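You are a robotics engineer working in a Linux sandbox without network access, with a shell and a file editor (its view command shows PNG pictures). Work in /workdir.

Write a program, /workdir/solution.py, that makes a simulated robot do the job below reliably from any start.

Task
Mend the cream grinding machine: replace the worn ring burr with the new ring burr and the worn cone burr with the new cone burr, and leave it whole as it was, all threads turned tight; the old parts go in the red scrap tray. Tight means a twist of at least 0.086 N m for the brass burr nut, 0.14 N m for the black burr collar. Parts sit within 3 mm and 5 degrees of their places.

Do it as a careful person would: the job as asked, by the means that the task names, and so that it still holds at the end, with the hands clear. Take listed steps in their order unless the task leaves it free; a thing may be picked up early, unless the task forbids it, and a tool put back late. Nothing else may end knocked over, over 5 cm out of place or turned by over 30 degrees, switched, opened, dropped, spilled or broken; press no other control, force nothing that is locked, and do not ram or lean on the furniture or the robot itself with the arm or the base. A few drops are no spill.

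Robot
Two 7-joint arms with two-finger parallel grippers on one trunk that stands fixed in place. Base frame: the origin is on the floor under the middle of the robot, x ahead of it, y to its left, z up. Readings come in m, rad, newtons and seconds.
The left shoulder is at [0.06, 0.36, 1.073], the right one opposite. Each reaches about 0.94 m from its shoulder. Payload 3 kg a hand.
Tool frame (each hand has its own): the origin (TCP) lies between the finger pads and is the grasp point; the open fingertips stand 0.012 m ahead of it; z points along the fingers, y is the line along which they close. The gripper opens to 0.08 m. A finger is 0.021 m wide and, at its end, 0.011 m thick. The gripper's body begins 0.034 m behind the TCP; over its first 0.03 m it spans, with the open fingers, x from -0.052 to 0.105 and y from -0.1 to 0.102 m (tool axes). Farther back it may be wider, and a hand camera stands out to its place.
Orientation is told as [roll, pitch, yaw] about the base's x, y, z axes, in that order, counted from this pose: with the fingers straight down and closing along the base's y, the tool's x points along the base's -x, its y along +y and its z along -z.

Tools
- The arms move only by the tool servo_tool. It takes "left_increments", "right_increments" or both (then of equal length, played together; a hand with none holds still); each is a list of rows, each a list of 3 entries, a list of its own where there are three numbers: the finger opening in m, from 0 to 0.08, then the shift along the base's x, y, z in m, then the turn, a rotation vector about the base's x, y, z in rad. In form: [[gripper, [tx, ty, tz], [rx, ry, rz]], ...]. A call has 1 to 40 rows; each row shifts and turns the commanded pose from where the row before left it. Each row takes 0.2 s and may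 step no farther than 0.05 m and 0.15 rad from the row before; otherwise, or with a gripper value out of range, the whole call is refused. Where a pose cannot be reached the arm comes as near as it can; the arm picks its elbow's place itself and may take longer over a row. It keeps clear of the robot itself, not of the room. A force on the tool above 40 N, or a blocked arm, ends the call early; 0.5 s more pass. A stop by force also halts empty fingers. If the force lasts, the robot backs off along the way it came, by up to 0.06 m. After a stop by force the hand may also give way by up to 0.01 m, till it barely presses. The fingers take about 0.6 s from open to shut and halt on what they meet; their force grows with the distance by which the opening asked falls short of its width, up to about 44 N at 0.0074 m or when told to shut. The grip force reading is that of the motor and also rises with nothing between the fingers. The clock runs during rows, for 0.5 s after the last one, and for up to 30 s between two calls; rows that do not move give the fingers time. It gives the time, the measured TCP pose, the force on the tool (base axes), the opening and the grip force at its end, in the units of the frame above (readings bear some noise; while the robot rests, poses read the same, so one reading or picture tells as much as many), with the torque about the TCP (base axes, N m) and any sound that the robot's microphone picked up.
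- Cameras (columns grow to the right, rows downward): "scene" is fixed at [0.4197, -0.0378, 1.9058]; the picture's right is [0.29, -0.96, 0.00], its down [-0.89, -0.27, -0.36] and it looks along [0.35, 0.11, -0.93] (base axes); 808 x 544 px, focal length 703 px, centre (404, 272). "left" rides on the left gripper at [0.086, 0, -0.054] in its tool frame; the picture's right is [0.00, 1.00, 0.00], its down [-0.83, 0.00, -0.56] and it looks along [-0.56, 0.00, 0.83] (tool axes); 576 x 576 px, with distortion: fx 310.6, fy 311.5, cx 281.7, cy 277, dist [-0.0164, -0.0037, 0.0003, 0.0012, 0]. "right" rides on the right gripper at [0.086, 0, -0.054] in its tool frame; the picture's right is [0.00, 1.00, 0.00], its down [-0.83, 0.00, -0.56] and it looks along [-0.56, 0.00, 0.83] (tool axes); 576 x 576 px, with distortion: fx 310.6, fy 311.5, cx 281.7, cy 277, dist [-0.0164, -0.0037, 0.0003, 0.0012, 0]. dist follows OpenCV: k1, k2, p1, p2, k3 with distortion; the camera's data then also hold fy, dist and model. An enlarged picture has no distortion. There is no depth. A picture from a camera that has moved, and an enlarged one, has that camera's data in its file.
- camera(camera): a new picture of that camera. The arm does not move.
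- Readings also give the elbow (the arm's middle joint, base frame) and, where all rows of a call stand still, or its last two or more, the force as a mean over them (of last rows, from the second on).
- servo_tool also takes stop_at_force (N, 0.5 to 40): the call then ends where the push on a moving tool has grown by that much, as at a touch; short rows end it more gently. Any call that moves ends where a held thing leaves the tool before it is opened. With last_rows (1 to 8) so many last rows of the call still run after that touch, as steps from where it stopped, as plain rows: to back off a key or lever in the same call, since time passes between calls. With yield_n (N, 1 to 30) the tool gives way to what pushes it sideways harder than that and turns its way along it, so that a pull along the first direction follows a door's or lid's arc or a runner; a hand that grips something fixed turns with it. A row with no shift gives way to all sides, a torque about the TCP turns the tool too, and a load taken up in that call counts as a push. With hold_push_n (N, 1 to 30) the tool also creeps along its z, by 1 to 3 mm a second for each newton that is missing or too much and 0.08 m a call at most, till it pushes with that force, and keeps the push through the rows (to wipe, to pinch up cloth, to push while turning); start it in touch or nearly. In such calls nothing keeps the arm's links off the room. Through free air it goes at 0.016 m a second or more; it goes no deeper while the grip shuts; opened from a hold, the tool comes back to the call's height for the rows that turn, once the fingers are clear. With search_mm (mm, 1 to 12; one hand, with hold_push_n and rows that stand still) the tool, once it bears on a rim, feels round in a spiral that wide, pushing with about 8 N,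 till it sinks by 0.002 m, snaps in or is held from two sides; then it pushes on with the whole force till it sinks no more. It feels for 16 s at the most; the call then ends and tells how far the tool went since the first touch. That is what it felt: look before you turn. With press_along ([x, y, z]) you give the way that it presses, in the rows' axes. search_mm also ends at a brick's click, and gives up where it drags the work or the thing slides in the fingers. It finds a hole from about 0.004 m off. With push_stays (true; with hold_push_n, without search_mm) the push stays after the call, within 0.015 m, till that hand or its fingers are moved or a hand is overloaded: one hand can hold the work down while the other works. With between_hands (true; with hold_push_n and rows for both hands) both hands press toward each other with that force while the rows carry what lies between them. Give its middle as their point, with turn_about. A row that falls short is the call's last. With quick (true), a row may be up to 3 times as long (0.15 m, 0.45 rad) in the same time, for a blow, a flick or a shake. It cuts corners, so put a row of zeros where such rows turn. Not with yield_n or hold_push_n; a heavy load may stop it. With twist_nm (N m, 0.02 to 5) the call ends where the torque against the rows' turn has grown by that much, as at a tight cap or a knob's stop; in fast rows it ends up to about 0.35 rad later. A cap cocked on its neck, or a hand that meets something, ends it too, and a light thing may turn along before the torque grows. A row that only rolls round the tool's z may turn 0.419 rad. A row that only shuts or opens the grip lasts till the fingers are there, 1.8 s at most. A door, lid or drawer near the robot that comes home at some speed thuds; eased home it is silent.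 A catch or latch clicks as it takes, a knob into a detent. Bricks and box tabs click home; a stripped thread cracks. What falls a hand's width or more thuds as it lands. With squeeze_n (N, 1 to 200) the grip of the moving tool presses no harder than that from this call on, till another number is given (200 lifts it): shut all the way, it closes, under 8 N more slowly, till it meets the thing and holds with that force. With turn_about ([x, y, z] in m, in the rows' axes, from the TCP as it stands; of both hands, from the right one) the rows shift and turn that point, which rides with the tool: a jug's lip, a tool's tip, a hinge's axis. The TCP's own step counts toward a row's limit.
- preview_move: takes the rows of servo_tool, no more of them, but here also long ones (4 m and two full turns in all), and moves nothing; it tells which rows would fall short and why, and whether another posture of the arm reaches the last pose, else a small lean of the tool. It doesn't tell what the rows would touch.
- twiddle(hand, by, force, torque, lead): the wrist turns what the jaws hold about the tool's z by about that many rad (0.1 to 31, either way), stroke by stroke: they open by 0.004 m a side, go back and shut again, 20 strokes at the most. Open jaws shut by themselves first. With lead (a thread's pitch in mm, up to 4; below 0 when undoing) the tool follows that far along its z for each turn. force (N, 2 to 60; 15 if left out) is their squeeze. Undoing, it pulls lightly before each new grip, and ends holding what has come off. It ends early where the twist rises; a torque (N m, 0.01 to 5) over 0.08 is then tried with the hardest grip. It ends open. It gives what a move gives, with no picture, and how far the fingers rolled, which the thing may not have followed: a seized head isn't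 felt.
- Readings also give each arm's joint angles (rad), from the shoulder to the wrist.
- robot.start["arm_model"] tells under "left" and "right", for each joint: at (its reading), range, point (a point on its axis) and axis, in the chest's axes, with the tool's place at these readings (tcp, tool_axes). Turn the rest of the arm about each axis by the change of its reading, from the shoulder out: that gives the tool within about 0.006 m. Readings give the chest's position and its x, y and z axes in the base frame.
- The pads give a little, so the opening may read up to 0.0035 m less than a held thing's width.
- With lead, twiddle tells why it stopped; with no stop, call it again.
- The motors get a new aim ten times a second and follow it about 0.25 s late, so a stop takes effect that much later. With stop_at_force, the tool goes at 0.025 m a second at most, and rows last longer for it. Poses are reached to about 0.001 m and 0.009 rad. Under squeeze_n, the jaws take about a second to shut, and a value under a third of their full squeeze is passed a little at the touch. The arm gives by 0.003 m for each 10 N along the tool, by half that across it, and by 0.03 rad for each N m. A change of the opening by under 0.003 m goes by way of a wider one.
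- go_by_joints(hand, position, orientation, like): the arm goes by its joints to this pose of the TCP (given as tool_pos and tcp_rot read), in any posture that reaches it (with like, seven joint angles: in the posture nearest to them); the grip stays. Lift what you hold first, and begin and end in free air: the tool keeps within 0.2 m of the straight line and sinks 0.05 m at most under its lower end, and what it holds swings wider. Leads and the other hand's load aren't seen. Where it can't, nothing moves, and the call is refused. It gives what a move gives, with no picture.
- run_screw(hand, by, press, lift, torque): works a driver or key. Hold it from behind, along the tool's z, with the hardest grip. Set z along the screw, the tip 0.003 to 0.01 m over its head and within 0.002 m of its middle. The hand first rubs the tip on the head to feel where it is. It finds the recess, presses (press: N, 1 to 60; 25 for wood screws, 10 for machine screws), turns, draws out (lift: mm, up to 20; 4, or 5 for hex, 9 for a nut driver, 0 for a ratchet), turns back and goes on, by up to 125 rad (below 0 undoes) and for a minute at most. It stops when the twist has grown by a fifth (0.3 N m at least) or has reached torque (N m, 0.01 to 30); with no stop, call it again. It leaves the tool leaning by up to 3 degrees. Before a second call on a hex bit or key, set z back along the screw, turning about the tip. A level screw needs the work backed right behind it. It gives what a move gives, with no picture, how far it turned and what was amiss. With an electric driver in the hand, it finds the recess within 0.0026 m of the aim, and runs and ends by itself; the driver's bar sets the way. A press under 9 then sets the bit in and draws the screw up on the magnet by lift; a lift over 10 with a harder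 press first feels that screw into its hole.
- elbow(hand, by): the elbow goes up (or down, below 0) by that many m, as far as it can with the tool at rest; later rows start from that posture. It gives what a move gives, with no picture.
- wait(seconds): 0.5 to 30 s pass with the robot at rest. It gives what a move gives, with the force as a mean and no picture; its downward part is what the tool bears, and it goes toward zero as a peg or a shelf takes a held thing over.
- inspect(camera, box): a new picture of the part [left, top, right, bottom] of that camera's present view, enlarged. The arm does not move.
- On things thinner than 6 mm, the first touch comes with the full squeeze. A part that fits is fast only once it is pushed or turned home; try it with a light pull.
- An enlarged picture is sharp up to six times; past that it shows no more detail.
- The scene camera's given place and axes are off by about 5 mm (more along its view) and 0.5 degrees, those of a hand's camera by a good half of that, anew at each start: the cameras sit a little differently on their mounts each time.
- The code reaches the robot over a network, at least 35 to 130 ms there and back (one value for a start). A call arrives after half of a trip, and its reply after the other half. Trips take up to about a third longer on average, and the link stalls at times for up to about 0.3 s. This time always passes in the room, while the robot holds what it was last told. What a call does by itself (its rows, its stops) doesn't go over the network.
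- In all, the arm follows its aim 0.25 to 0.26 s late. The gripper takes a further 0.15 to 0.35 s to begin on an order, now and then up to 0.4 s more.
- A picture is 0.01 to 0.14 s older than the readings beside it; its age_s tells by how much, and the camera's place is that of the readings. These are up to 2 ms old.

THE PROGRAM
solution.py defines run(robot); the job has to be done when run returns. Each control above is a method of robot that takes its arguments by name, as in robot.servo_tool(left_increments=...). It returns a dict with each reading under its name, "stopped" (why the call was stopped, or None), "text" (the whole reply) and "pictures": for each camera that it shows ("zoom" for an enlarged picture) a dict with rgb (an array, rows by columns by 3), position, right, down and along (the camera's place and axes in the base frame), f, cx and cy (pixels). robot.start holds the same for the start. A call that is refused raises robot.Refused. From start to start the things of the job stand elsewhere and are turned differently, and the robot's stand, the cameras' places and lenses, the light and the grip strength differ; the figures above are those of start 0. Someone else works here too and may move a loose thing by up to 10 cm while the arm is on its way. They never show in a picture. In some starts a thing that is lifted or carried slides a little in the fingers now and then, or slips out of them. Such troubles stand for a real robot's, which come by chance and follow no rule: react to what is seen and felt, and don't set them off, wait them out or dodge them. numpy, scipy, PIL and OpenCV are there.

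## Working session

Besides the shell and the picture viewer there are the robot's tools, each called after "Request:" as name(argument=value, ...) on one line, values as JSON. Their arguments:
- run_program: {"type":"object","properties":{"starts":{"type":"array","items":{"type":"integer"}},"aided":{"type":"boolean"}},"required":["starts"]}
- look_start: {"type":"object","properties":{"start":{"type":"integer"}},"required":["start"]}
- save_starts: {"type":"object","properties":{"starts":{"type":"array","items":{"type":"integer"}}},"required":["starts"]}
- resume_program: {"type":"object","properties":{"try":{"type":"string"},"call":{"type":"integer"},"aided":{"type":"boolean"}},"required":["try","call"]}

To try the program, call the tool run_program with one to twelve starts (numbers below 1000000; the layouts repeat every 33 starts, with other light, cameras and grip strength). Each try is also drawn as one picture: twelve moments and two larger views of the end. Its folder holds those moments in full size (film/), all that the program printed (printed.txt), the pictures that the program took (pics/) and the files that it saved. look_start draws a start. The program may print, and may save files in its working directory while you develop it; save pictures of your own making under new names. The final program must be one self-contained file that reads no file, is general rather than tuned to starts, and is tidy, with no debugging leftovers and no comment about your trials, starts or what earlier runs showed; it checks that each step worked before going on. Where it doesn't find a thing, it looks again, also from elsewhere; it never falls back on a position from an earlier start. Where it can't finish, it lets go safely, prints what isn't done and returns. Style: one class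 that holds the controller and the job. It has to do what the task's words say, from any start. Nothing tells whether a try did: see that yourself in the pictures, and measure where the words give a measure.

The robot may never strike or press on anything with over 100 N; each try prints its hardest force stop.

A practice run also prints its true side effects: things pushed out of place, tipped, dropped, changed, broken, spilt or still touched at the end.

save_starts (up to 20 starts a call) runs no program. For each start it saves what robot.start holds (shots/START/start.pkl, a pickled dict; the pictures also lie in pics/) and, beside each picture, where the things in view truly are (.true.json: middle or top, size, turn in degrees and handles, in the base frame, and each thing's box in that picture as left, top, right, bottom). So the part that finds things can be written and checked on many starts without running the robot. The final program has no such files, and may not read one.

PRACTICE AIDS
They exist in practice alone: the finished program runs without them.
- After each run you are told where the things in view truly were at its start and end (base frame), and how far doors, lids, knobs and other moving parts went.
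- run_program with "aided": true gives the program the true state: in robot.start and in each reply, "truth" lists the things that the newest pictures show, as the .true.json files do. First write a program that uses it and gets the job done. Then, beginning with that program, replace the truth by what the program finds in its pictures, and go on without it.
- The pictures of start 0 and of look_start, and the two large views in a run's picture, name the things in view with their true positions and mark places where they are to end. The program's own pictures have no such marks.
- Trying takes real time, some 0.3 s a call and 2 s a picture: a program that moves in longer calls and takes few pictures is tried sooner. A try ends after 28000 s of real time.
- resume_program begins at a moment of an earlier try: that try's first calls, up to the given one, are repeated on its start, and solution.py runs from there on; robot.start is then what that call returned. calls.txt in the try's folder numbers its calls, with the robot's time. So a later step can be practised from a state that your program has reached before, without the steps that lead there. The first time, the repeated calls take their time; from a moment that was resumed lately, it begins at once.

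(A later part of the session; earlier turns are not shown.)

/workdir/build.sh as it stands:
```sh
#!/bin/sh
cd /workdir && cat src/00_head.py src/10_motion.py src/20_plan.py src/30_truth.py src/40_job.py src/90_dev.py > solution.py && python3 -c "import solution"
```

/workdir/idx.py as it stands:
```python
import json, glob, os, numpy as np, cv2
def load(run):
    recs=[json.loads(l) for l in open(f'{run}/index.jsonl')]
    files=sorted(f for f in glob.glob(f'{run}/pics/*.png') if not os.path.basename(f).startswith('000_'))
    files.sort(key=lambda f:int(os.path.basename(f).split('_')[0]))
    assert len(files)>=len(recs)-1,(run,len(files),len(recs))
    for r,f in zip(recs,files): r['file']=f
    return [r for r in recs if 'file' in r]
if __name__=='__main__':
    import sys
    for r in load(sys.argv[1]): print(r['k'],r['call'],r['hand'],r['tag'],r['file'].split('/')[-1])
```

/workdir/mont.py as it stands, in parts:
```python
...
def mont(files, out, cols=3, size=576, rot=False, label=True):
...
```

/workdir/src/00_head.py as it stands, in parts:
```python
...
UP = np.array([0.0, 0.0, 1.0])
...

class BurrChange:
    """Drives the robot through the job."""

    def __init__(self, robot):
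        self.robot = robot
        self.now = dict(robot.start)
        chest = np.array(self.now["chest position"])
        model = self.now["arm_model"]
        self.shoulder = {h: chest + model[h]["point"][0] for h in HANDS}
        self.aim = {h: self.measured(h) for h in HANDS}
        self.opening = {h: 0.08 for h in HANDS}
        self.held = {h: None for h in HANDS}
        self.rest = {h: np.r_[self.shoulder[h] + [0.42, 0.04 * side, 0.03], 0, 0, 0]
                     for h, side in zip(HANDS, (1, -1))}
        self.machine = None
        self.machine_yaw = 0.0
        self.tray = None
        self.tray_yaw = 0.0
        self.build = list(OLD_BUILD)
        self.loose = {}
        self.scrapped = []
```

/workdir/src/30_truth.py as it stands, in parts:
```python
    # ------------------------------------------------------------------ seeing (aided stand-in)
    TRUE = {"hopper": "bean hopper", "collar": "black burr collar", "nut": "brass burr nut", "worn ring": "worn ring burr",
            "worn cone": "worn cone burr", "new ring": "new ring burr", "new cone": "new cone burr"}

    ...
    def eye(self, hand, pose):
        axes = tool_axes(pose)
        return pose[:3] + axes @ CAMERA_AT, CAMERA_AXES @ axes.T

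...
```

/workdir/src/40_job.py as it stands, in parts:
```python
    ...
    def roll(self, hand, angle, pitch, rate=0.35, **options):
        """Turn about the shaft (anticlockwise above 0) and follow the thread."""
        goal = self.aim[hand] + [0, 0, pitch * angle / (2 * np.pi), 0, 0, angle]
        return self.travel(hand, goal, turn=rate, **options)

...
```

```bash
cd /workdir && python3 idx.py runs/013_start5 && python3 -c "
import idx,json
r=idx.load('runs/013_start5')
print(json.dumps(r[1]['meta']));
for t in r[0]['truth']: print(t)
"
```

```text
0 3 left survey 003_left.png
1 5 left calib 006_zoom.png
2 7 left calib 008_zoom.png
3 9 left calib 010_zoom.png
4 11 left calib 013_zoom.png
5 13 left calib 015_zoom.png
6 15 left calib 017_zoom.png
7 18 right survey 021_right.png
8 20 right calib 024_zoom.png
9 22 right calib 026_zoom.png
10 24 right calib 028_zoom.png
11 26 right calib 031_zoom.png
12 28 right calib 033_zoom.png
13 30 right calib 035_zoom.png
14 33 right machine hopper 039_zoom.png
15 45 right loose hopper 055_zoom.png
16 48 right machine collar 058_zoom.png
17 76 right loose collar 094_zoom.png
18 79 right machine worn ring 098_zoom.png
19 91 right loose worn ring 113_zoom.png
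20 94 right machine nut 116_zoom.png
21 154 right loose nut 187_zoom.png
22 157 right machine worn cone 190_zoom.png
23 169 right loose worn cone 203_zoom.png
24 173 left loose new cone 208_zoom.png
25 181 left held new cone 216_zoom.png
26 182 left under new cone 217_zoom.png
27 191 left machine new cone 227_zoom.png
28 195 right loose nut 232_zoom.png
29 203 right held nut 240_zoom.png
30 204 right under nut 241_zoom.png
31 256 right probe nut 298_zoom.png
32 261 right probe nut 303_zoom.png
33 270 right probe nut 312_zoom.png
34 275 right probe nut 318_zoom.png
35 284 right probe nut 327_zoom.png
36 289 right machine nut 333_zoom.png
37 293 left loose new ring 337_zoom.png
38 302 left held new ring 346_zoom.png
39 303 left under new ring 347_zoom.png
40 314 left machine new ring 359_zoom.png
41 317 left loose collar 362_zoom.png
42 326 left held collar 371_zoom.png
43 327 left under collar 372_zoom.png
44 358 left probe collar 405_zoom.png
45 363 left probe collar 410_zoom.png
46 372 left probe collar 419_zoom.png
47 377 left probe collar 425_zoom.png
48 386 left probe collar 434_zoom.png
49 391 left machine collar 439_zoom.png
50 395 right loose hopper 443_zoom.png
51 403 right held hopper 452_zoom.png
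52 404 right under hopper 453_zoom.png
53 415 right machine hopper 464_zoom.png
{"position": [0.7022, -0.0324, 1.0908], "right": [0.6737, -0.739, -0.0026], "down": [-0.7246, -0.6613, 0.1942], "along": [-0.1452, -0.1289, -0.9809], "f": 756.1, "cx": 63.6, "cy": 296.8, "age_s": 0.021}
{'name': 'new cone burr', 'centre': [0.759, 0.021, 0.764], 'size': [0.032, 0.032, 0.024], 'yaw': -59.0, 'tilt': 0, 'foot_top_z': [0.752, 0.776]}
{'name': 'new ring burr', 'centre': [0.813, 0.113, 0.764], 'size': [0.046, 0.046, 0.024], 'yaw': -168.0, 'tilt': 0, 'foot_top_z': [0.752, 0.776]}
{'name': 'bean hopper', 'centre': [0.713, -0.09, 0.923], 'size': [0.058, 0.058, 0.062], 'yaw': -90.0, 'tilt': 0, 'foot_top_z': [0.892, 0.954]}
{'name': 'black burr collar', 'centre': [0.713, -0.09, 0.885], 'size': [0.06, 0.06, 0.038], 'yaw': -90.0, 'tilt': 0, 'foot_top_z': [0.866, 0.904]}
{'name': 'walnut hopper lid', 'centre': [0.713, -0.09, 0.955], 'size': [0.058, 0.058, 0.014], 'yaw': -90.0, 'tilt': 0, 'foot_top_z': [0.948, 0.962]}
{'name': 'scrap', 'top': [0.808, -0.335, 0.756], 'size': [0.134, 0.094], 'yaw': -90.0}
{'name': 'cream grinding machine', 'centre': [0.695, -0.09, 0.826], 'size': [0.105, 0.14, 0.148], 'yaw': -90.0, 'tilt': 0, 'foot_top_z': [0.752, 0.9]}
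{'name': 'burr service board', 'centre': [0.733, -0.09, 0.746], 'size': [0.68, 0.31, 0.012], 'yaw': -90.0, 'tilt': 0, 'foot_top_z': [0.74, 0.752]}
```

```bash
cd /workdir && python3 -c "
import idx,mont
r=idx.load('runs/013_start5')
mont.mont([x['file'] for x in r[:12]],'v/a.png',4,400,True)
"
```

```text
(no output)
```

View /workdir/v/a.png

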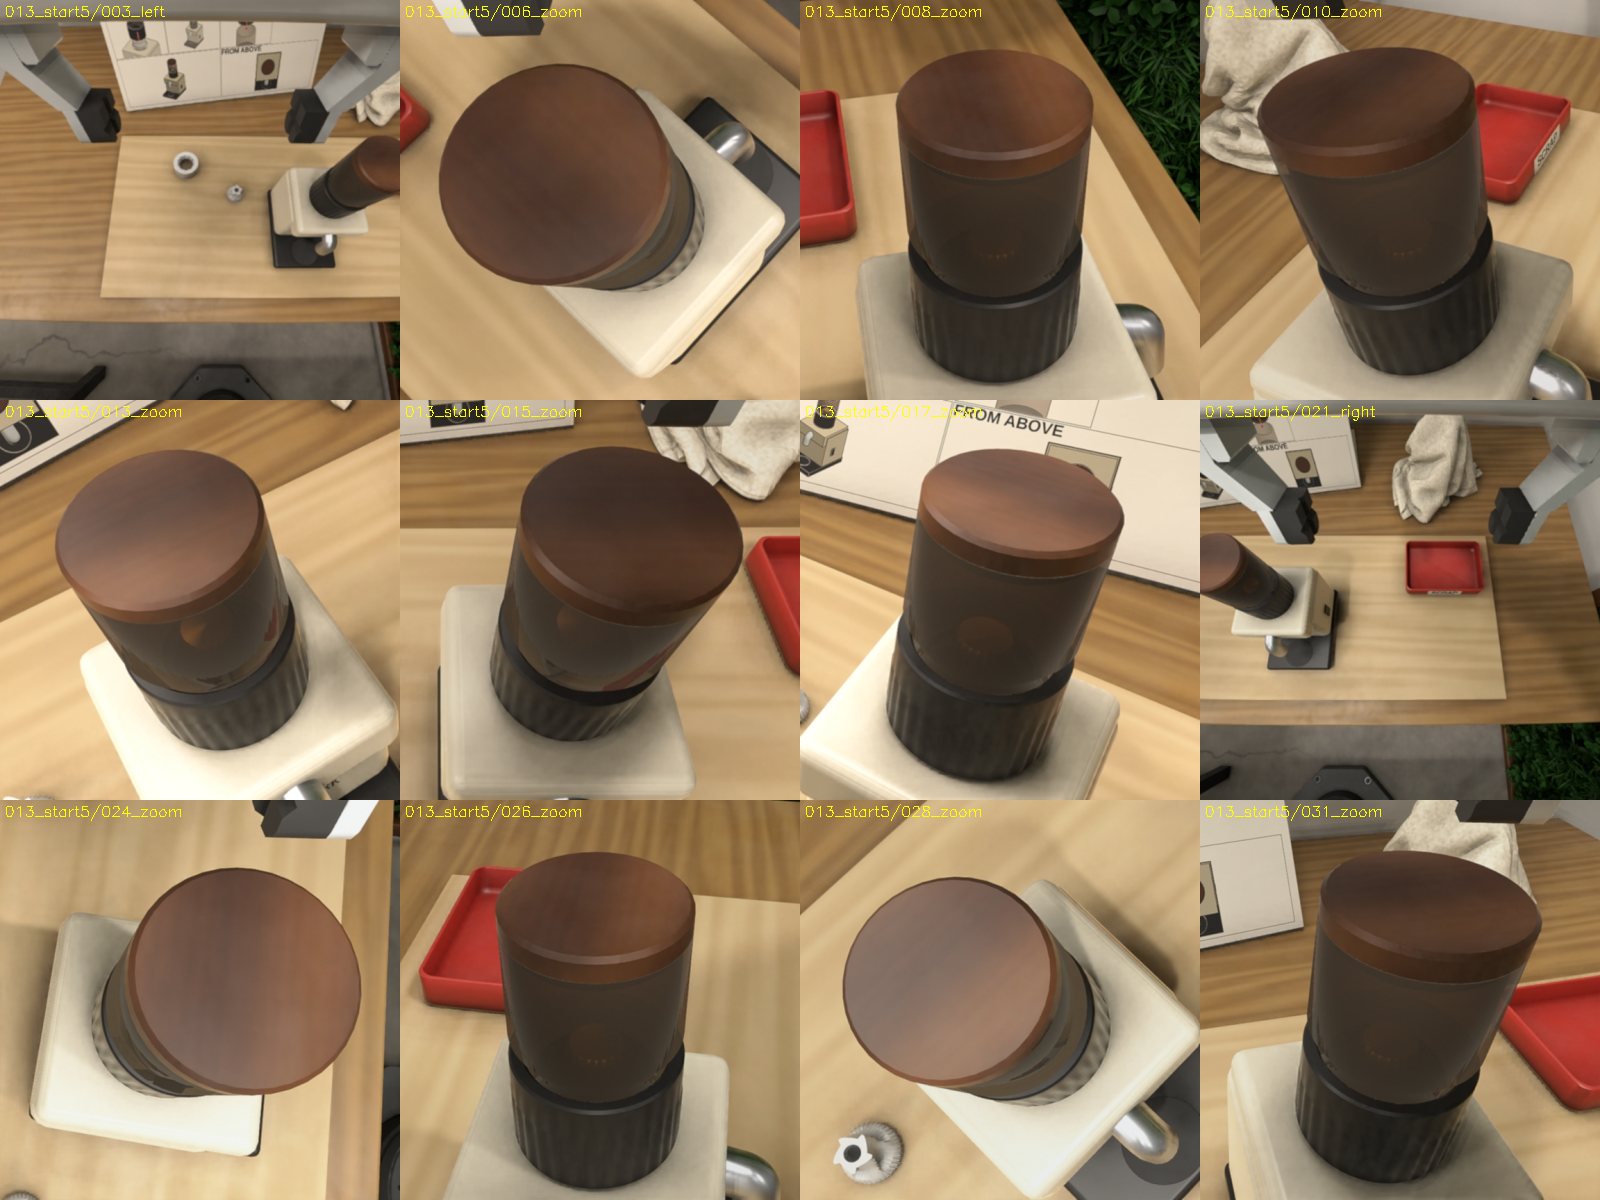

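```bash
cd /workdir && python3 -c "
import idx,mont
r=idx.load('runs/013_start5')
r=[x for x in r[14:] if not x['tag'].startswith('probe')]
mont.mont([x['file'] for x in r[:30]],'v/a.png',6,320,True)
"
```

```text
(no output)
```

View /workdir/v/a.png

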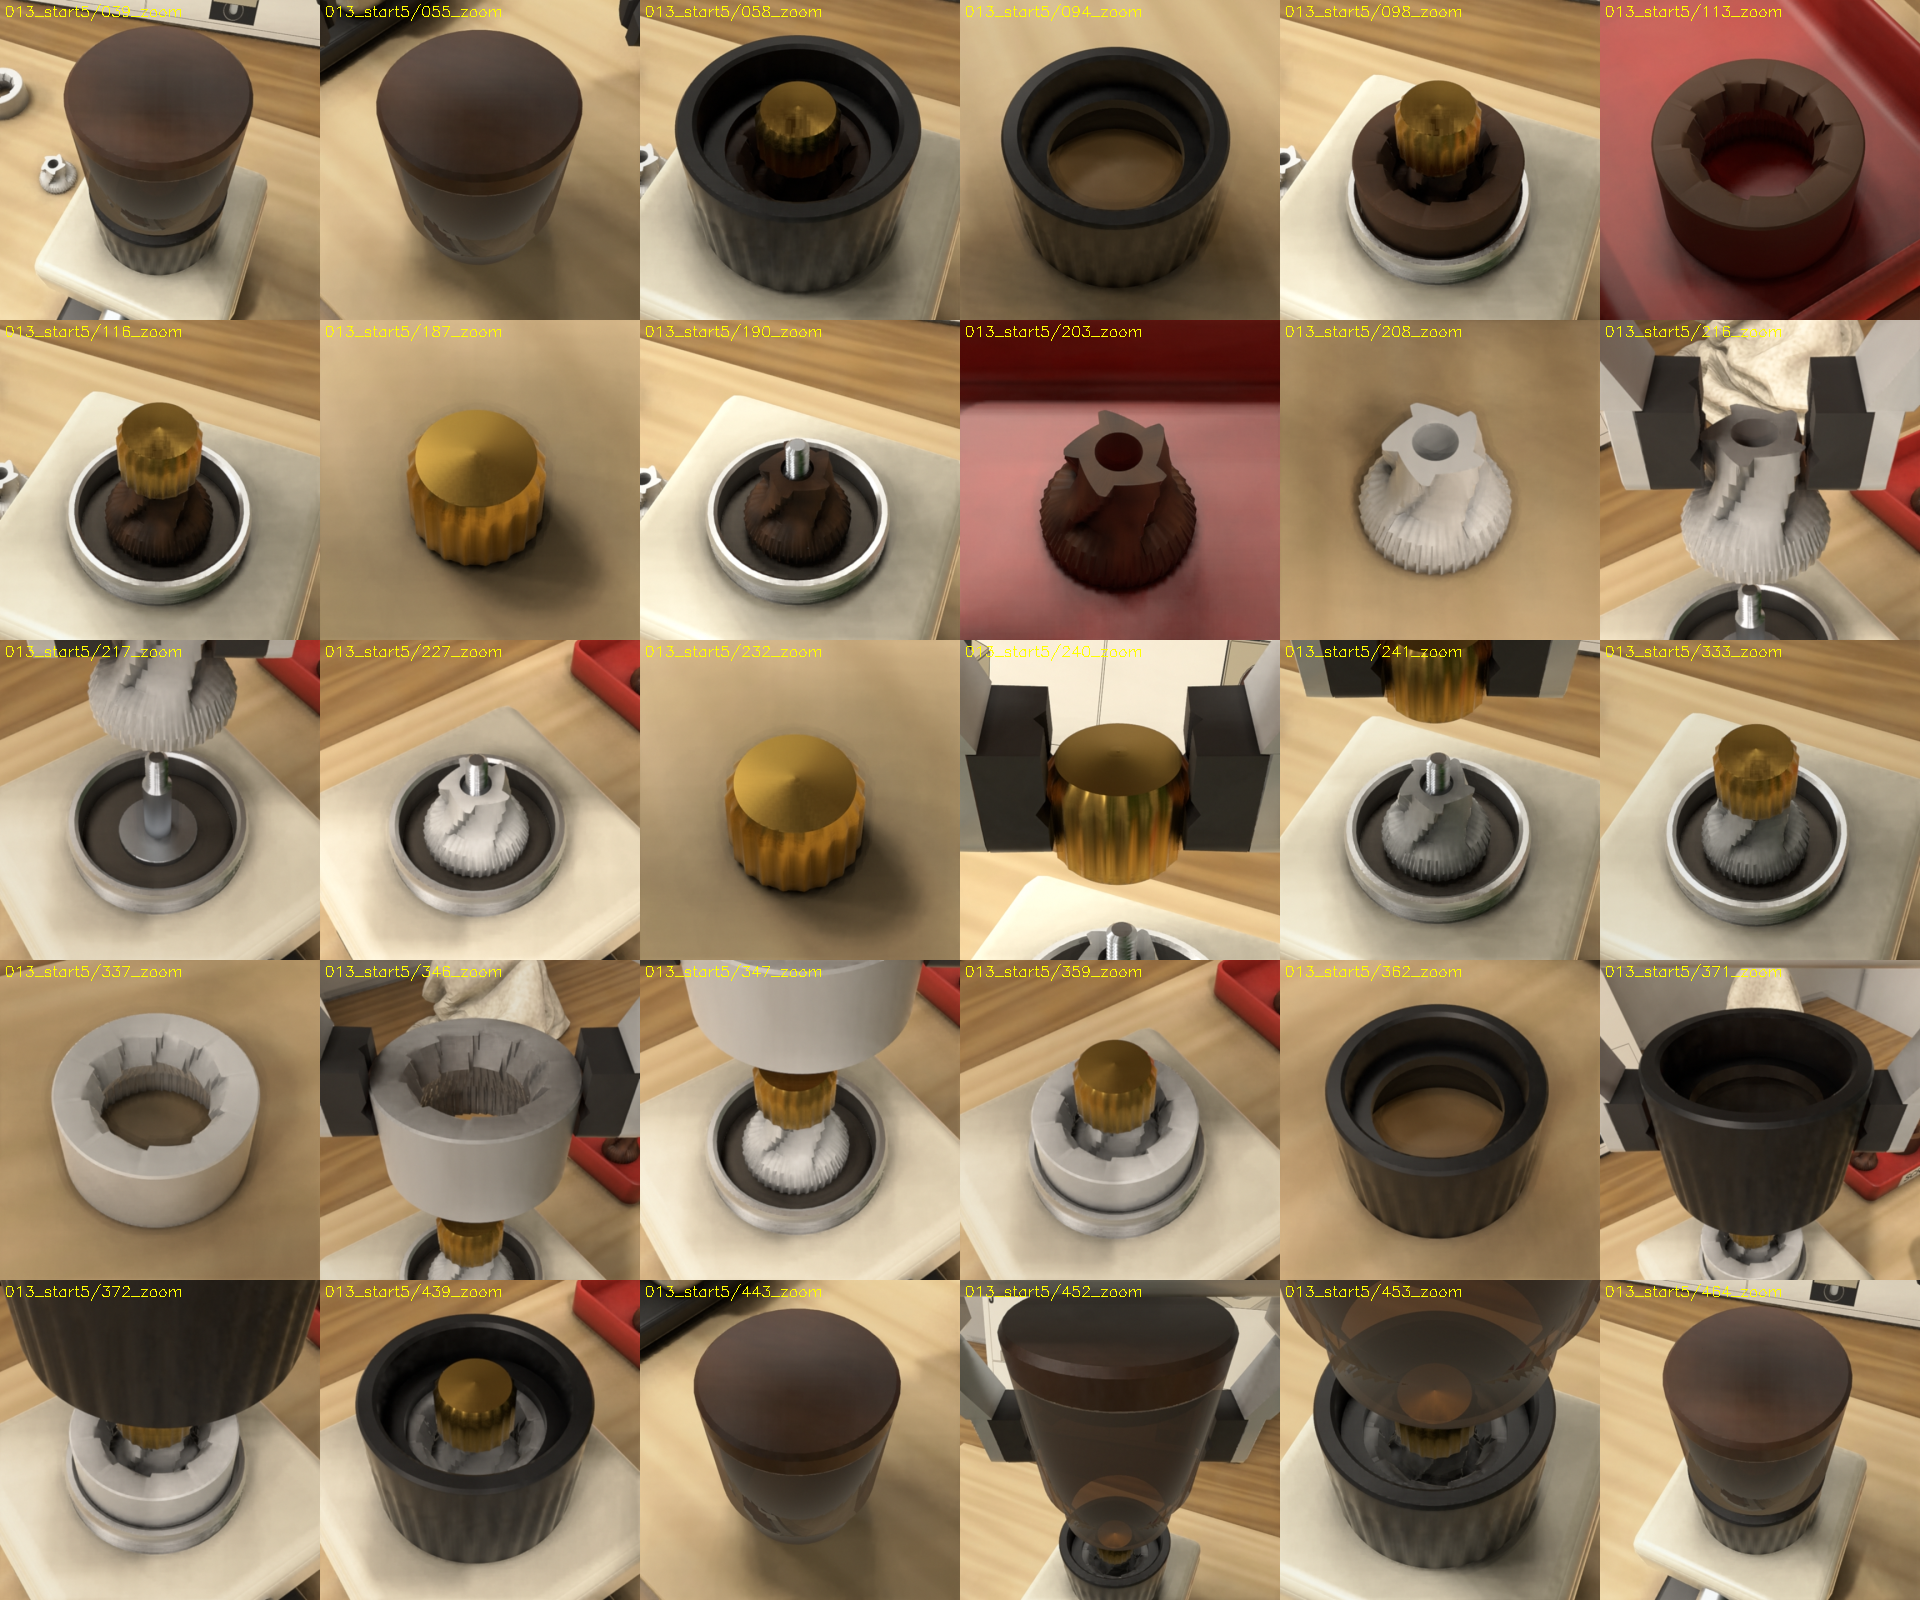

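```bash
cd /workdir && python3 -c "
import pickle,idx,json
s=pickle.load(open('shots/5/start.pkl','rb'))
for k,p in s['pictures'].items(): print(k,{a:(b if a!='rgb' else (b.shape,b.dtype)) for a,b in p.items()})
r=idx.load('runs/013_start5'); print(r[0]['meta'])
"; ls runs; python3 -c "
import idx,mont
r=idx.load('runs/013_start5')
g=lambda t:[x['file'] for x in r if x['tag']==t]
mont.mont(g('held hopper')+g('loose hopper')[:1]+g('held collar')+g('loose collar')[:1]+g('held new cone')+g('under new cone'),'v/a.png',3,576,True)
"
```

```text
scene {'position': array([ 0.5056, -0.2124,  1.8446]), 'right': array([ 0.2825, -0.9593,  0.    ]), 'down': array([-0.9242, -0.2722, -0.268 ]), 'along': array([ 0.2571,  0.0757, -0.9634]), 'f': 724.2, 'cx': 404.0, 'cy': 272.0, 'age_s': 0.026, 'rgb': ((544, 808, 3), dtype('uint8'))}
right {'position': array([ 0.4644, -0.3014,  1.2072]), 'right': array([-1.2e-03,  1.0e+00, -1.0e-04]), 'down': array([0.827 , 0.0011, 0.5622]), 'along': array([ 5.622e-01,  6.000e-04, -8.270e-01]), 'f': 310.6, 'cx': 281.7, 'cy': 277.0, 'fy': 311.5, 'dist': array([-0.0164, -0.0037,  0.0003,  0.0012,  0.    ]), 'model': 'radial', 'age_s': 0.029, 'rgb': ((576, 576, 3), dtype('uint8'))}
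left {'position': array([0.5305, 0.1808, 1.1841]), 'right': array([-9.e-04,  1.e+00, -3.e-04]), 'down': array([0.8271, 0.0009, 0.562 ]), 'along': array([ 5.620e-01,  2.000e-04, -8.271e-01]), 'f': 310.6, 'cx': 281.7, 'cy': 277.0, 'fy': 311.5, 'dist': array([-0.0164, -0.0037,  0.0003,  0.0012,  0.    ]), 'model': 'radial', 'age_s': 0.031, 'rgb': ((576, 576, 3), dtype('uint8'))}
{'position': [0.615, 0.0795, 1.134], 'right': [-0.003, 1.0, -0.0018], 'down': [0.9557, 0.0033, 0.2944], 'along': [0.2944, -0.0009, -0.9557], 'f': 310.6, 'cx': 281.7, 'cy': 277.0, 'fy': 311.5, 'dist': [-0.0164, -0.0037, 0.0003, 0.0012, 0.0], 'model': 'radial', 'age_s': 0.028}
003_start0
004_start0
005_start0
006_start0
007_start0
008_start0
009_start0
010_start0
011_start3
012_start3
012_start8
013_start0
013_start1
013_start12
013_start13
013_start15
013_start17
013_start2
013_start22
013_start27
013_start32
013_start5
013_start6
```

View /workdir/v/a.png

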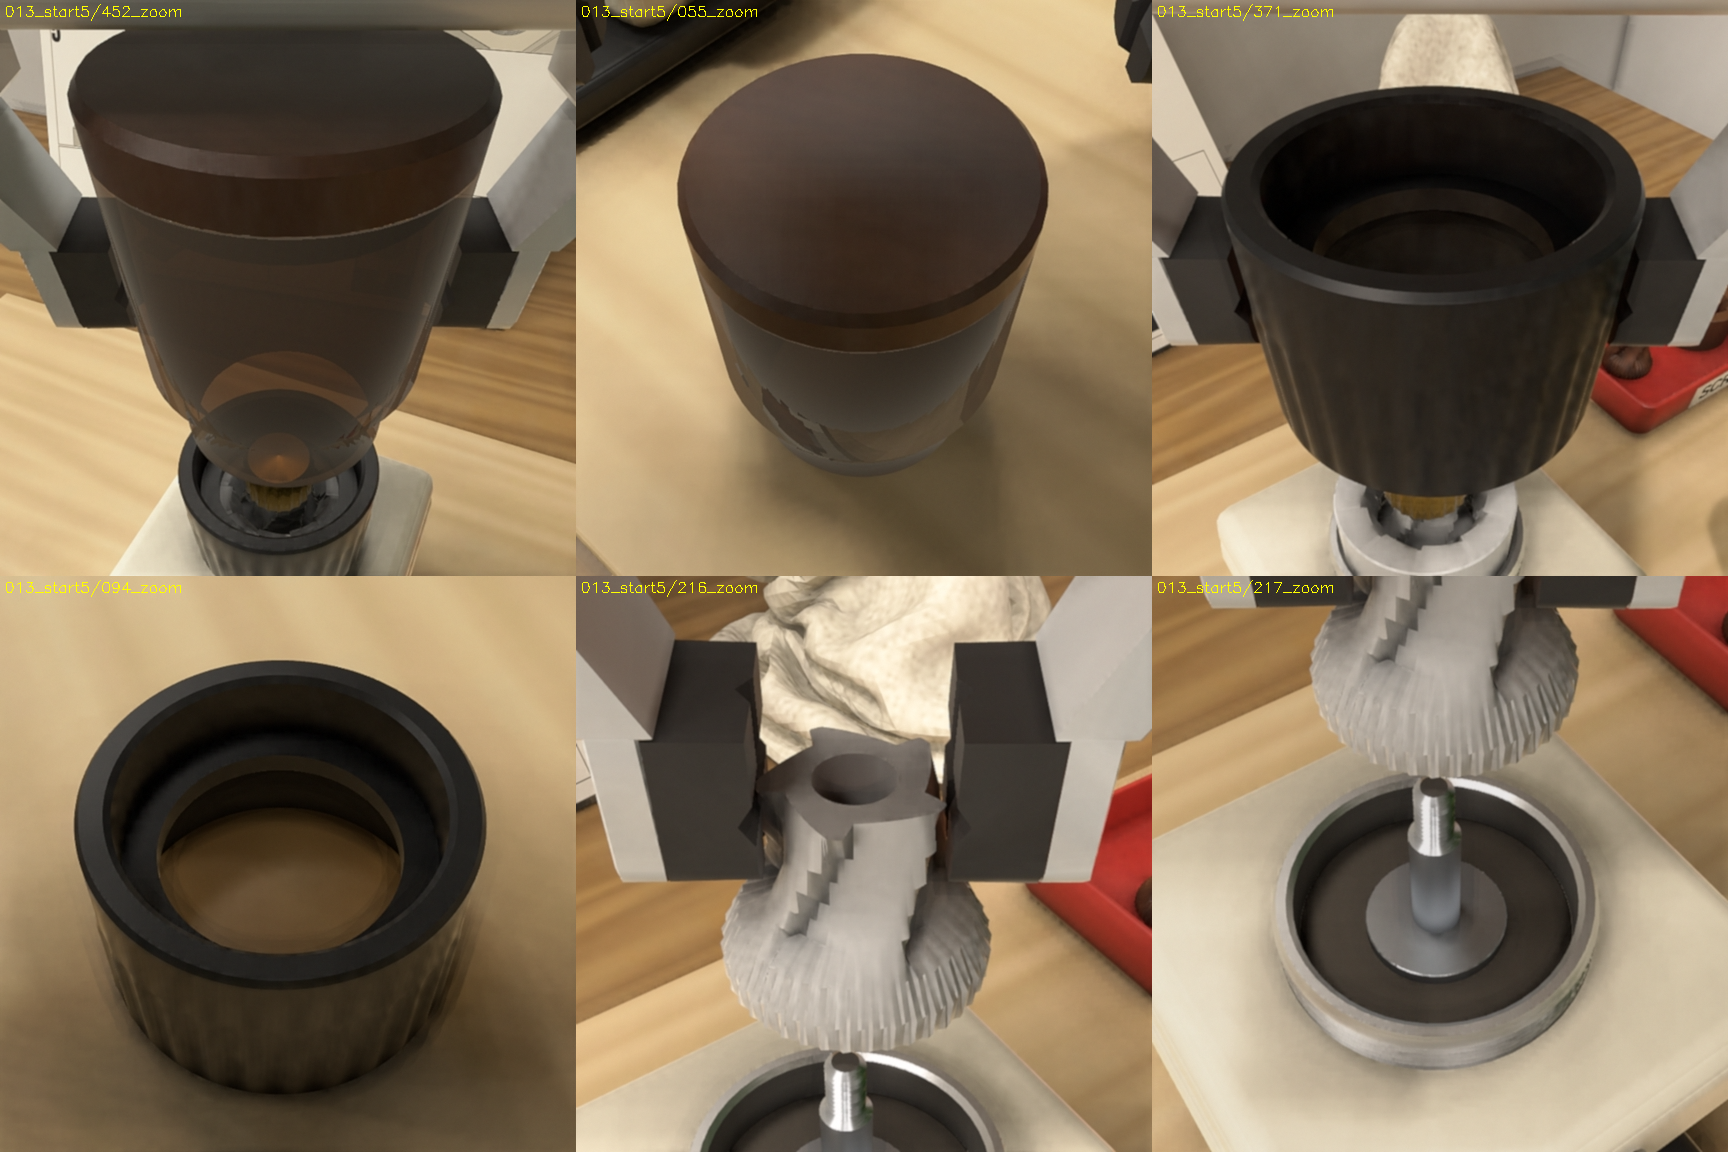

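```bash
cd /workdir && cat > src/05_pictures.py <<'EOF'


# ---------------------------------------------------------------------- outlines in pictures

def prepared(picture, shift=(0, 0, 0), turn=(0, 0, 0)):
    """A picture without distortion, its camera put right by a shift and a turn in its own axes."""
    rgb, f = picture["rgb"], picture["f"]
    centre = np.array([picture["cx"], picture["cy"]])
    if "dist" in picture:
        lens = [np.array([[f, 0, centre[0]], [0, fy, centre[1]], [0, 0, 1]])
                for fy in (picture["fy"], f)]
        rgb = cv2.undistort(rgb, lens[0], np.array(picture["dist"]), None, lens[1])
    axes = np.array([picture["right"], picture["down"], picture["along"]])
    return dict(rgb=rgb, f=f, centre=centre, edges={}, eye=picture["position"] + shift @ axes,
                axes=Rotation.from_rotvec(turn).as_matrix() @ axes)


def project(view, points):
    """Pixels, as complex numbers, at which the points appear."""
    seen = (points - view["eye"]) @ view["axes"].T
    scale = view["f"] / np.maximum(seen[..., 2], 1e-3)
    return complex(*view["centre"]) + (seen[..., 0] + 1j * seen[..., 1]) * scale


def on_level(view, pixels, height):
    """The points at this height that appear at the pixels."""
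    flat = (np.asarray(pixels) - complex(*view["centre"])) / view["f"]
    rays = np.stack([flat.real, flat.imag, np.ones(flat.shape)], -1) @ view["axes"]
    return view["eye"] + rays * ((height - view["eye"][2]) / np.minimum(rays[..., 2:], -1e-3))


def in_picture(view, pixels, margin=2):
    rows, columns = view["rgb"].shape[:2]
    return (pixels.real > margin) & (pixels.real < columns - margin) \
        & (pixels.imag > margin) & (pixels.imag < rows - margin)


def sample(image, pixels):
    pixels = np.atleast_2d(pixels) - (0.5 + 0.5j)
    return cv2.remap(image, pixels.real.astype(np.float32), pixels.imag.astype(np.float32),
                     cv2.INTER_LINEAR)


def edge_field(view, blur):
    """For each pixel the square of the colour gradient as a complex number: raw, and levelled."""
    if blur not in view["edges"]:
        lab = cv2.cvtColor(view["rgb"].astype(np.float32) / 255, cv2.COLOR_RGB2Lab)
        lab = cv2.GaussianBlur(lab * np.float32([1, 1.4, 1.4]), (0, 0), blur)
        across, down = (cv2.Sobel(lab, -1, k, 1 - k) * (blur / 8) for k in (1, 0))
        raw = np.dstack([(across ** 2 - down ** 2).sum(2), (2 * across * down).sum(2)])
        size = np.hypot(raw[..., 0], raw[..., 1])
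        around = cv2.blur(np.sqrt(size), (int(8 * blur) + 1,) * 2) ** 2
        view["edges"][blur] = raw, raw / (size + around + 0.3)[..., None]
    return view["edges"][blur]


def edge_strength(field, pixels, normals):
    """How strongly the picture changes along the normals (unit complex numbers) at the pixels."""
    found = sample(field, pixels)
    return found[..., 0] * (normals ** 2).real + found[..., 1] * (normals ** 2).imag


def outline(pieces, eye, hiding=()):
    """The visible edges of a stack of round pieces, each given as (kind, height of its foot).

    Gives pairs of points a short way apart along the edges, in the frame of the stack."""
    solid = np.zeros((1100, 200), np.uint8)
    for kind, lift in (*pieces, *hiding):
        corners = np.array(PROFILES[kind])[:, :2] + (0, 1000 * lift + 10)
        cv2.fillPoly(solid, [np.round(corners * 4).astype(np.int32)], 1)
    solid = cv2.erode(solid, np.ones((3, 3), np.uint8))
    distance, bearing = np.hypot(*eye[:2]), np.arctan2(eye[1], eye[0])
    step = max(r for kind, _ in pieces for r, _, _ in PROFILES[kind]) / 13000
    marks = []
    for kind, lift in pieces:
        profile = np.array(PROFILES[kind]) * (0.001, 0.001, 1) + (0, lift, 0)
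        for (r, z, drawn), (next_r, next_z, next_drawn) in zip(profile, np.roll(profile, -1, 0)):
            if not drawn:
                continue
            for angle in np.linspace(0, 2 * np.pi, max(int(2 * np.pi * r / step), 24), False):
                marks.append([(r, angle, z), (r, angle + 0.01, z)])
            rise, flare = next_z - z, next_r - r
            if next_drawn and rise > 0.002:
                facing = (r - flare / rise * (z - eye[2])) / distance
                for share, side in itertools.product(np.arange(step / 2, rise, step) / rise, (-1, 1)):
                    if abs(facing) < 1:
                        marks.append([(r + s * flare, bearing + side * np.arccos(facing), z + s * rise)
                                      for s in (share, share + 0.01)])
    r, angle, z = np.moveaxis(np.array(marks), -1, 0)
    marks = np.stack([r * np.cos(angle), r * np.sin(angle), z], -1)
    towards = eye - marks[:, 0]
    towards /= np.linalg.norm(towards, axis=1, keepdims=True)
    way = marks[:, :1] + towards[:, None] * np.arange(0.001, 0.09, 0.001)[:, None]
    rows = np.clip(np.round(way[..., 2] * 4000 + 40).astype(int), 0, 1099)
    columns = np.minimum(np.round(np.hypot(way[..., 0], way[..., 1]) * 4000).astype(int), 199)
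    return marks[~solid[rows, columns].any(1)]


def standing(axis):
    """The least turn that takes the vertical to this axis, as a matrix."""
    normal = np.cross(UP, axis)
    size = np.linalg.norm(normal)
    normal = normal / size if size > 1e-9 else np.array([1.0, 0.0, 0.0])
    return Rotation.from_rotvec(normal * np.arctan2(size, axis[2])).as_matrix()


def placed_outline(view, pieces, foot, axis, hiding=()):
    turn = standing(axis)
    return foot + outline(pieces, (view["eye"] - foot) @ turn, hiding) @ turn.T


def in_pixels(view, marks):
    """Pixels and unit normals of an outline."""
    pixels = project(view, marks)
    along = pixels[:, 1] - pixels[:, 0]
    return pixels[:, 0], 1j * along / np.maximum(np.abs(along), 1e-9)


def match(view, marks, shifts, blur):
    """How well the outline, moved by each of the shifts, lies on edges of the picture."""
    _, normals = in_pixels(view, marks)
    field = edge_field(view, blur)[1]
    return np.concatenate([
        edge_strength(field, project(view, marks[:, 0] + shifts[k:k + 4000, None]), normals).mean(1)
        for k in range(0, len(shifts), 4000)])


def nearest_edges(view, marks, reach, blur):
    """For each point of an outline: the edge within reach (px), its normal and how plain it is."""
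    pixels, normals = in_pixels(view, marks)
    steps = np.linspace(-reach, reach, 21)
    probes = pixels[:, None] + normals[:, None] * steps
    raw, levelled = (edge_strength(field, probes, normals[:, None]) for field in edge_field(view, blur))
    raw = np.sqrt(np.maximum(raw, 0))
    peak = (raw[:, 1:-1] > raw[:, :-2]) & (raw[:, 1:-1] >= raw[:, 2:])
    plain = np.where(peak & in_picture(view, probes[:, 1:-1]), np.maximum(levelled[:, 1:-1], 0), 0)
    best = np.argmax(plain * (1 - 0.6 * (steps[1:-1] / reach) ** 2), axis=1)
    each = np.arange(len(best))
    before, at, after = (raw[each, best + k] for k in range(3))
    between = 0.5 * (after - before) / np.maximum(2 * at - before - after, 1e-9)
    offset = steps[best + 1] + np.clip(between, -0.5, 0.5) * (steps[1] - steps[0])
    return pixels + normals * offset, normals, plain[each, best]


def adjust(view, outline_at, spread, reaches):
    """Find the numbers with which outline_at(numbers) lies best on the picture's edges.

    They are expected at zero, give or take spread. Gives them and the share of it that was seen."""
    numbers, spread = np.zeros(len(spread)), np.array(spread)
    marks = outline_at(numbers)
    pixel_size = np.mean((marks[:, 0] - view["eye"]) @ view["axes"][2]) / view["f"]
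    for reach in reaches:
        edges, normals, plain = nearest_edges(view, marks, reach, 1.2 if reach < 7 else 2.5)
        for _ in range(3):
            pixels = project(view, marks[:, 0])
            miss = ((edges - pixels) / normals).real
            slopes = np.array([((project(view, outline_at(numbers + change)[:, 0]) - pixels) / normals).real
                               for change in 1e-4 * np.eye(len(spread))]).T / 1e-4
            weights = plain ** 2 / (1 + (miss / (0.3 * reach)) ** 2)
            weights *= 30 / len(miss) / max(0.00015 / pixel_size, 0.5) ** 2
            numbers += np.linalg.solve((slopes.T * weights) @ slopes + np.diag(spread ** -2.0),
                                       (slopes.T * weights) @ miss - numbers / spread ** 2)
            marks = outline_at(numbers)
    plain = nearest_edges(view, marks, reaches[-1], 1.2)[2]
    return numbers, np.mean(np.clip(plain / 0.4, 0, 1) ** 2)
EOF
cat > vis.py <<'EOF'
"""offline helpers"""
import itertools, cv2, numpy as np, idx, glob, pickle, json
from scipy.spatial.transform import Rotation
exec(open('src/00_head.py').read().split('class BurrChange')[0])
PROFILES = {
 "hopper": ((0,0,0),(24,0,1),(24,12,1),(29,13,1),(29,62,1),(29,68.5,1),(27.5,70,1),(0,70,0)),
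 "collar": ((27,0,0),(30,0,1),(30,37,1),(29,38,1),(25.5,38,1),(24.5,37,0),(24.5,26,0),(19,26,1),(19,22,0),(27,22,0)),
 "ring": ((15.5,0,0),(23,0,1),(23,24,1),(17,24,0)),
 "nut": ((0,0,0),(10.3,0,1),(10.3,14,1),(8.8,16,1),(0,16,0)),
 "cone": ((4.25,0,0),(15.7,0,1),(15.7,3,1),(9,12,0),(8,24,0),(4.25,24,1)),
 "seat": ((0,0,0),(27,0,1),(27,8,1),(24.5,9,1),(24,8,0),(24,1,0),(0,1,0)),
 "shaft": ((0,0,0),(4,0,1),(4,21,1),(3,21,1),(3,33,1),(0,33,0)),
}
import os
if os.path.exists('prof.py'): exec(open('prof.py').read())
exec(open('src/05_pictures.py').read())
RUNS=sorted(glob.glob('runs/012_*')+glob.glob('runs/013_*'))
TRUE = {"hopper": "bean hopper", "collar": "black burr collar", "nut": "brass burr nut", "worn ring": "worn ring burr",
        "worn cone": "worn cone burr", "new ring": "new ring burr", "new cone": "new cone burr"}
def pic(r):
    p={k:np.array(v) if isinstance(v,list) else v for k,v in r['meta'].items()}
    p['rgb']=cv2.imread(r['file'])[...,::-1].copy(); return p
def true_foot(r,name):
    for t in r['truth'] or []:
        if t['name']==TRUE[name]: return np.r_[t['centre'][:2],t['foot_top_z'][0]],t
    return None,None
def draw(view,marks,im=None,col=(0,255,0),s=1):
    if im is None: im=cv2.resize(view['rgb'][...,::-1].copy(),None,fx=s,fy=s,interpolation=cv2.INTER_CUBIC)
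    for p in project(view,marks[:,0]): cv2.circle(im,(int((p.real*s-.5)*16),int((p.imag*s-.5)*16)),20,col,-1,cv2.LINE_AA,4)
    return im
def sheet(ims,out,cols,size,rot=True,labels=None):
    o=[]
    for k,im in enumerate(ims):
        if rot: im=im[::-1,::-1].copy()
        s=size/max(im.shape[:2]); im=cv2.resize(im,None,fx=s,fy=s,interpolation=cv2.INTER_AREA if s<1 else cv2.INTER_CUBIC)
        c=np.zeros((size,size,3),np.uint8); c[:im.shape[0],:im.shape[1]]=im[:size,:size]
        if labels:
            cv2.putText(c,labels[k],(4,16),0,0.5,(0,0,0),3); cv2.putText(c,labels[k],(4,16),0,0.5,(0,255,255),1)
        o.append(c)
    while len(o)%cols: o.append(np.zeros_like(o[0]))
    cv2.imwrite(out,np.vstack([np.hstack(o[i:i+cols]) for i in range(0,len(o),cols)]))
def grid(*axes): return np.array(list(itertools.product(*axes)),float)
EOF
cat > t1.py <<'EOF'
from vis import *
import time
STACK=[("collar",0.114),("hopper",0.140)]
def locate_stack(view,foot):
    marks=placed_outline(view,STACK,foot,UP)
    a=np.arange(-0.012,0.0121,0.001)
    shifts=grid(a,a,[-0.008,0,0.008])@view['axes']
    sc=match(view,marks,shifts,5.0)
    foot=foot+shifts[np.argmax(sc)]
    marks=placed_outline(view,STACK,foot,UP)
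    n,seen=adjust(view,lambda n:marks+n,[0.05]*3,(12,8,5,3,3))
    return foot+n,seen,sc.max()
if __name__=='__main__':
  recs=idx.load('runs/013_start5')
  ims=[];lab=[]
  for r in recs:
    if r['tag']=='calib' and r['hand']=='left':
        v=prepared(pic(r)); T=true_foot(r,'collar')[0]-0.114*UP
        t=time.time()
        foot,seen,sc=locate_stack(v,T)
        print(np.round((foot-T)@v['axes'].T*1000,2),round(seen,2),round(sc,2),round(time.time()-t,2))
        ims.append(draw(v,placed_outline(v,STACK,foot,UP)))
  sheet(ims,'v/a.png',3,576)
EOF
python3 t1.py
```

```text
[1.42 1.16 0.26] 0.88 0.72 0.24
[0.74 0.15 0.89] 0.89 0.69 0.2
[0.18 0.43 0.32] 0.87 0.64 0.12
[ 0.24 -0.26  0.05] 0.91 0.65 0.12
[-0.07 -0.7  -0.19] 0.87 0.64 0.12
[ 0.46 -1.12 -0.42] 0.82 0.62 0.12
```

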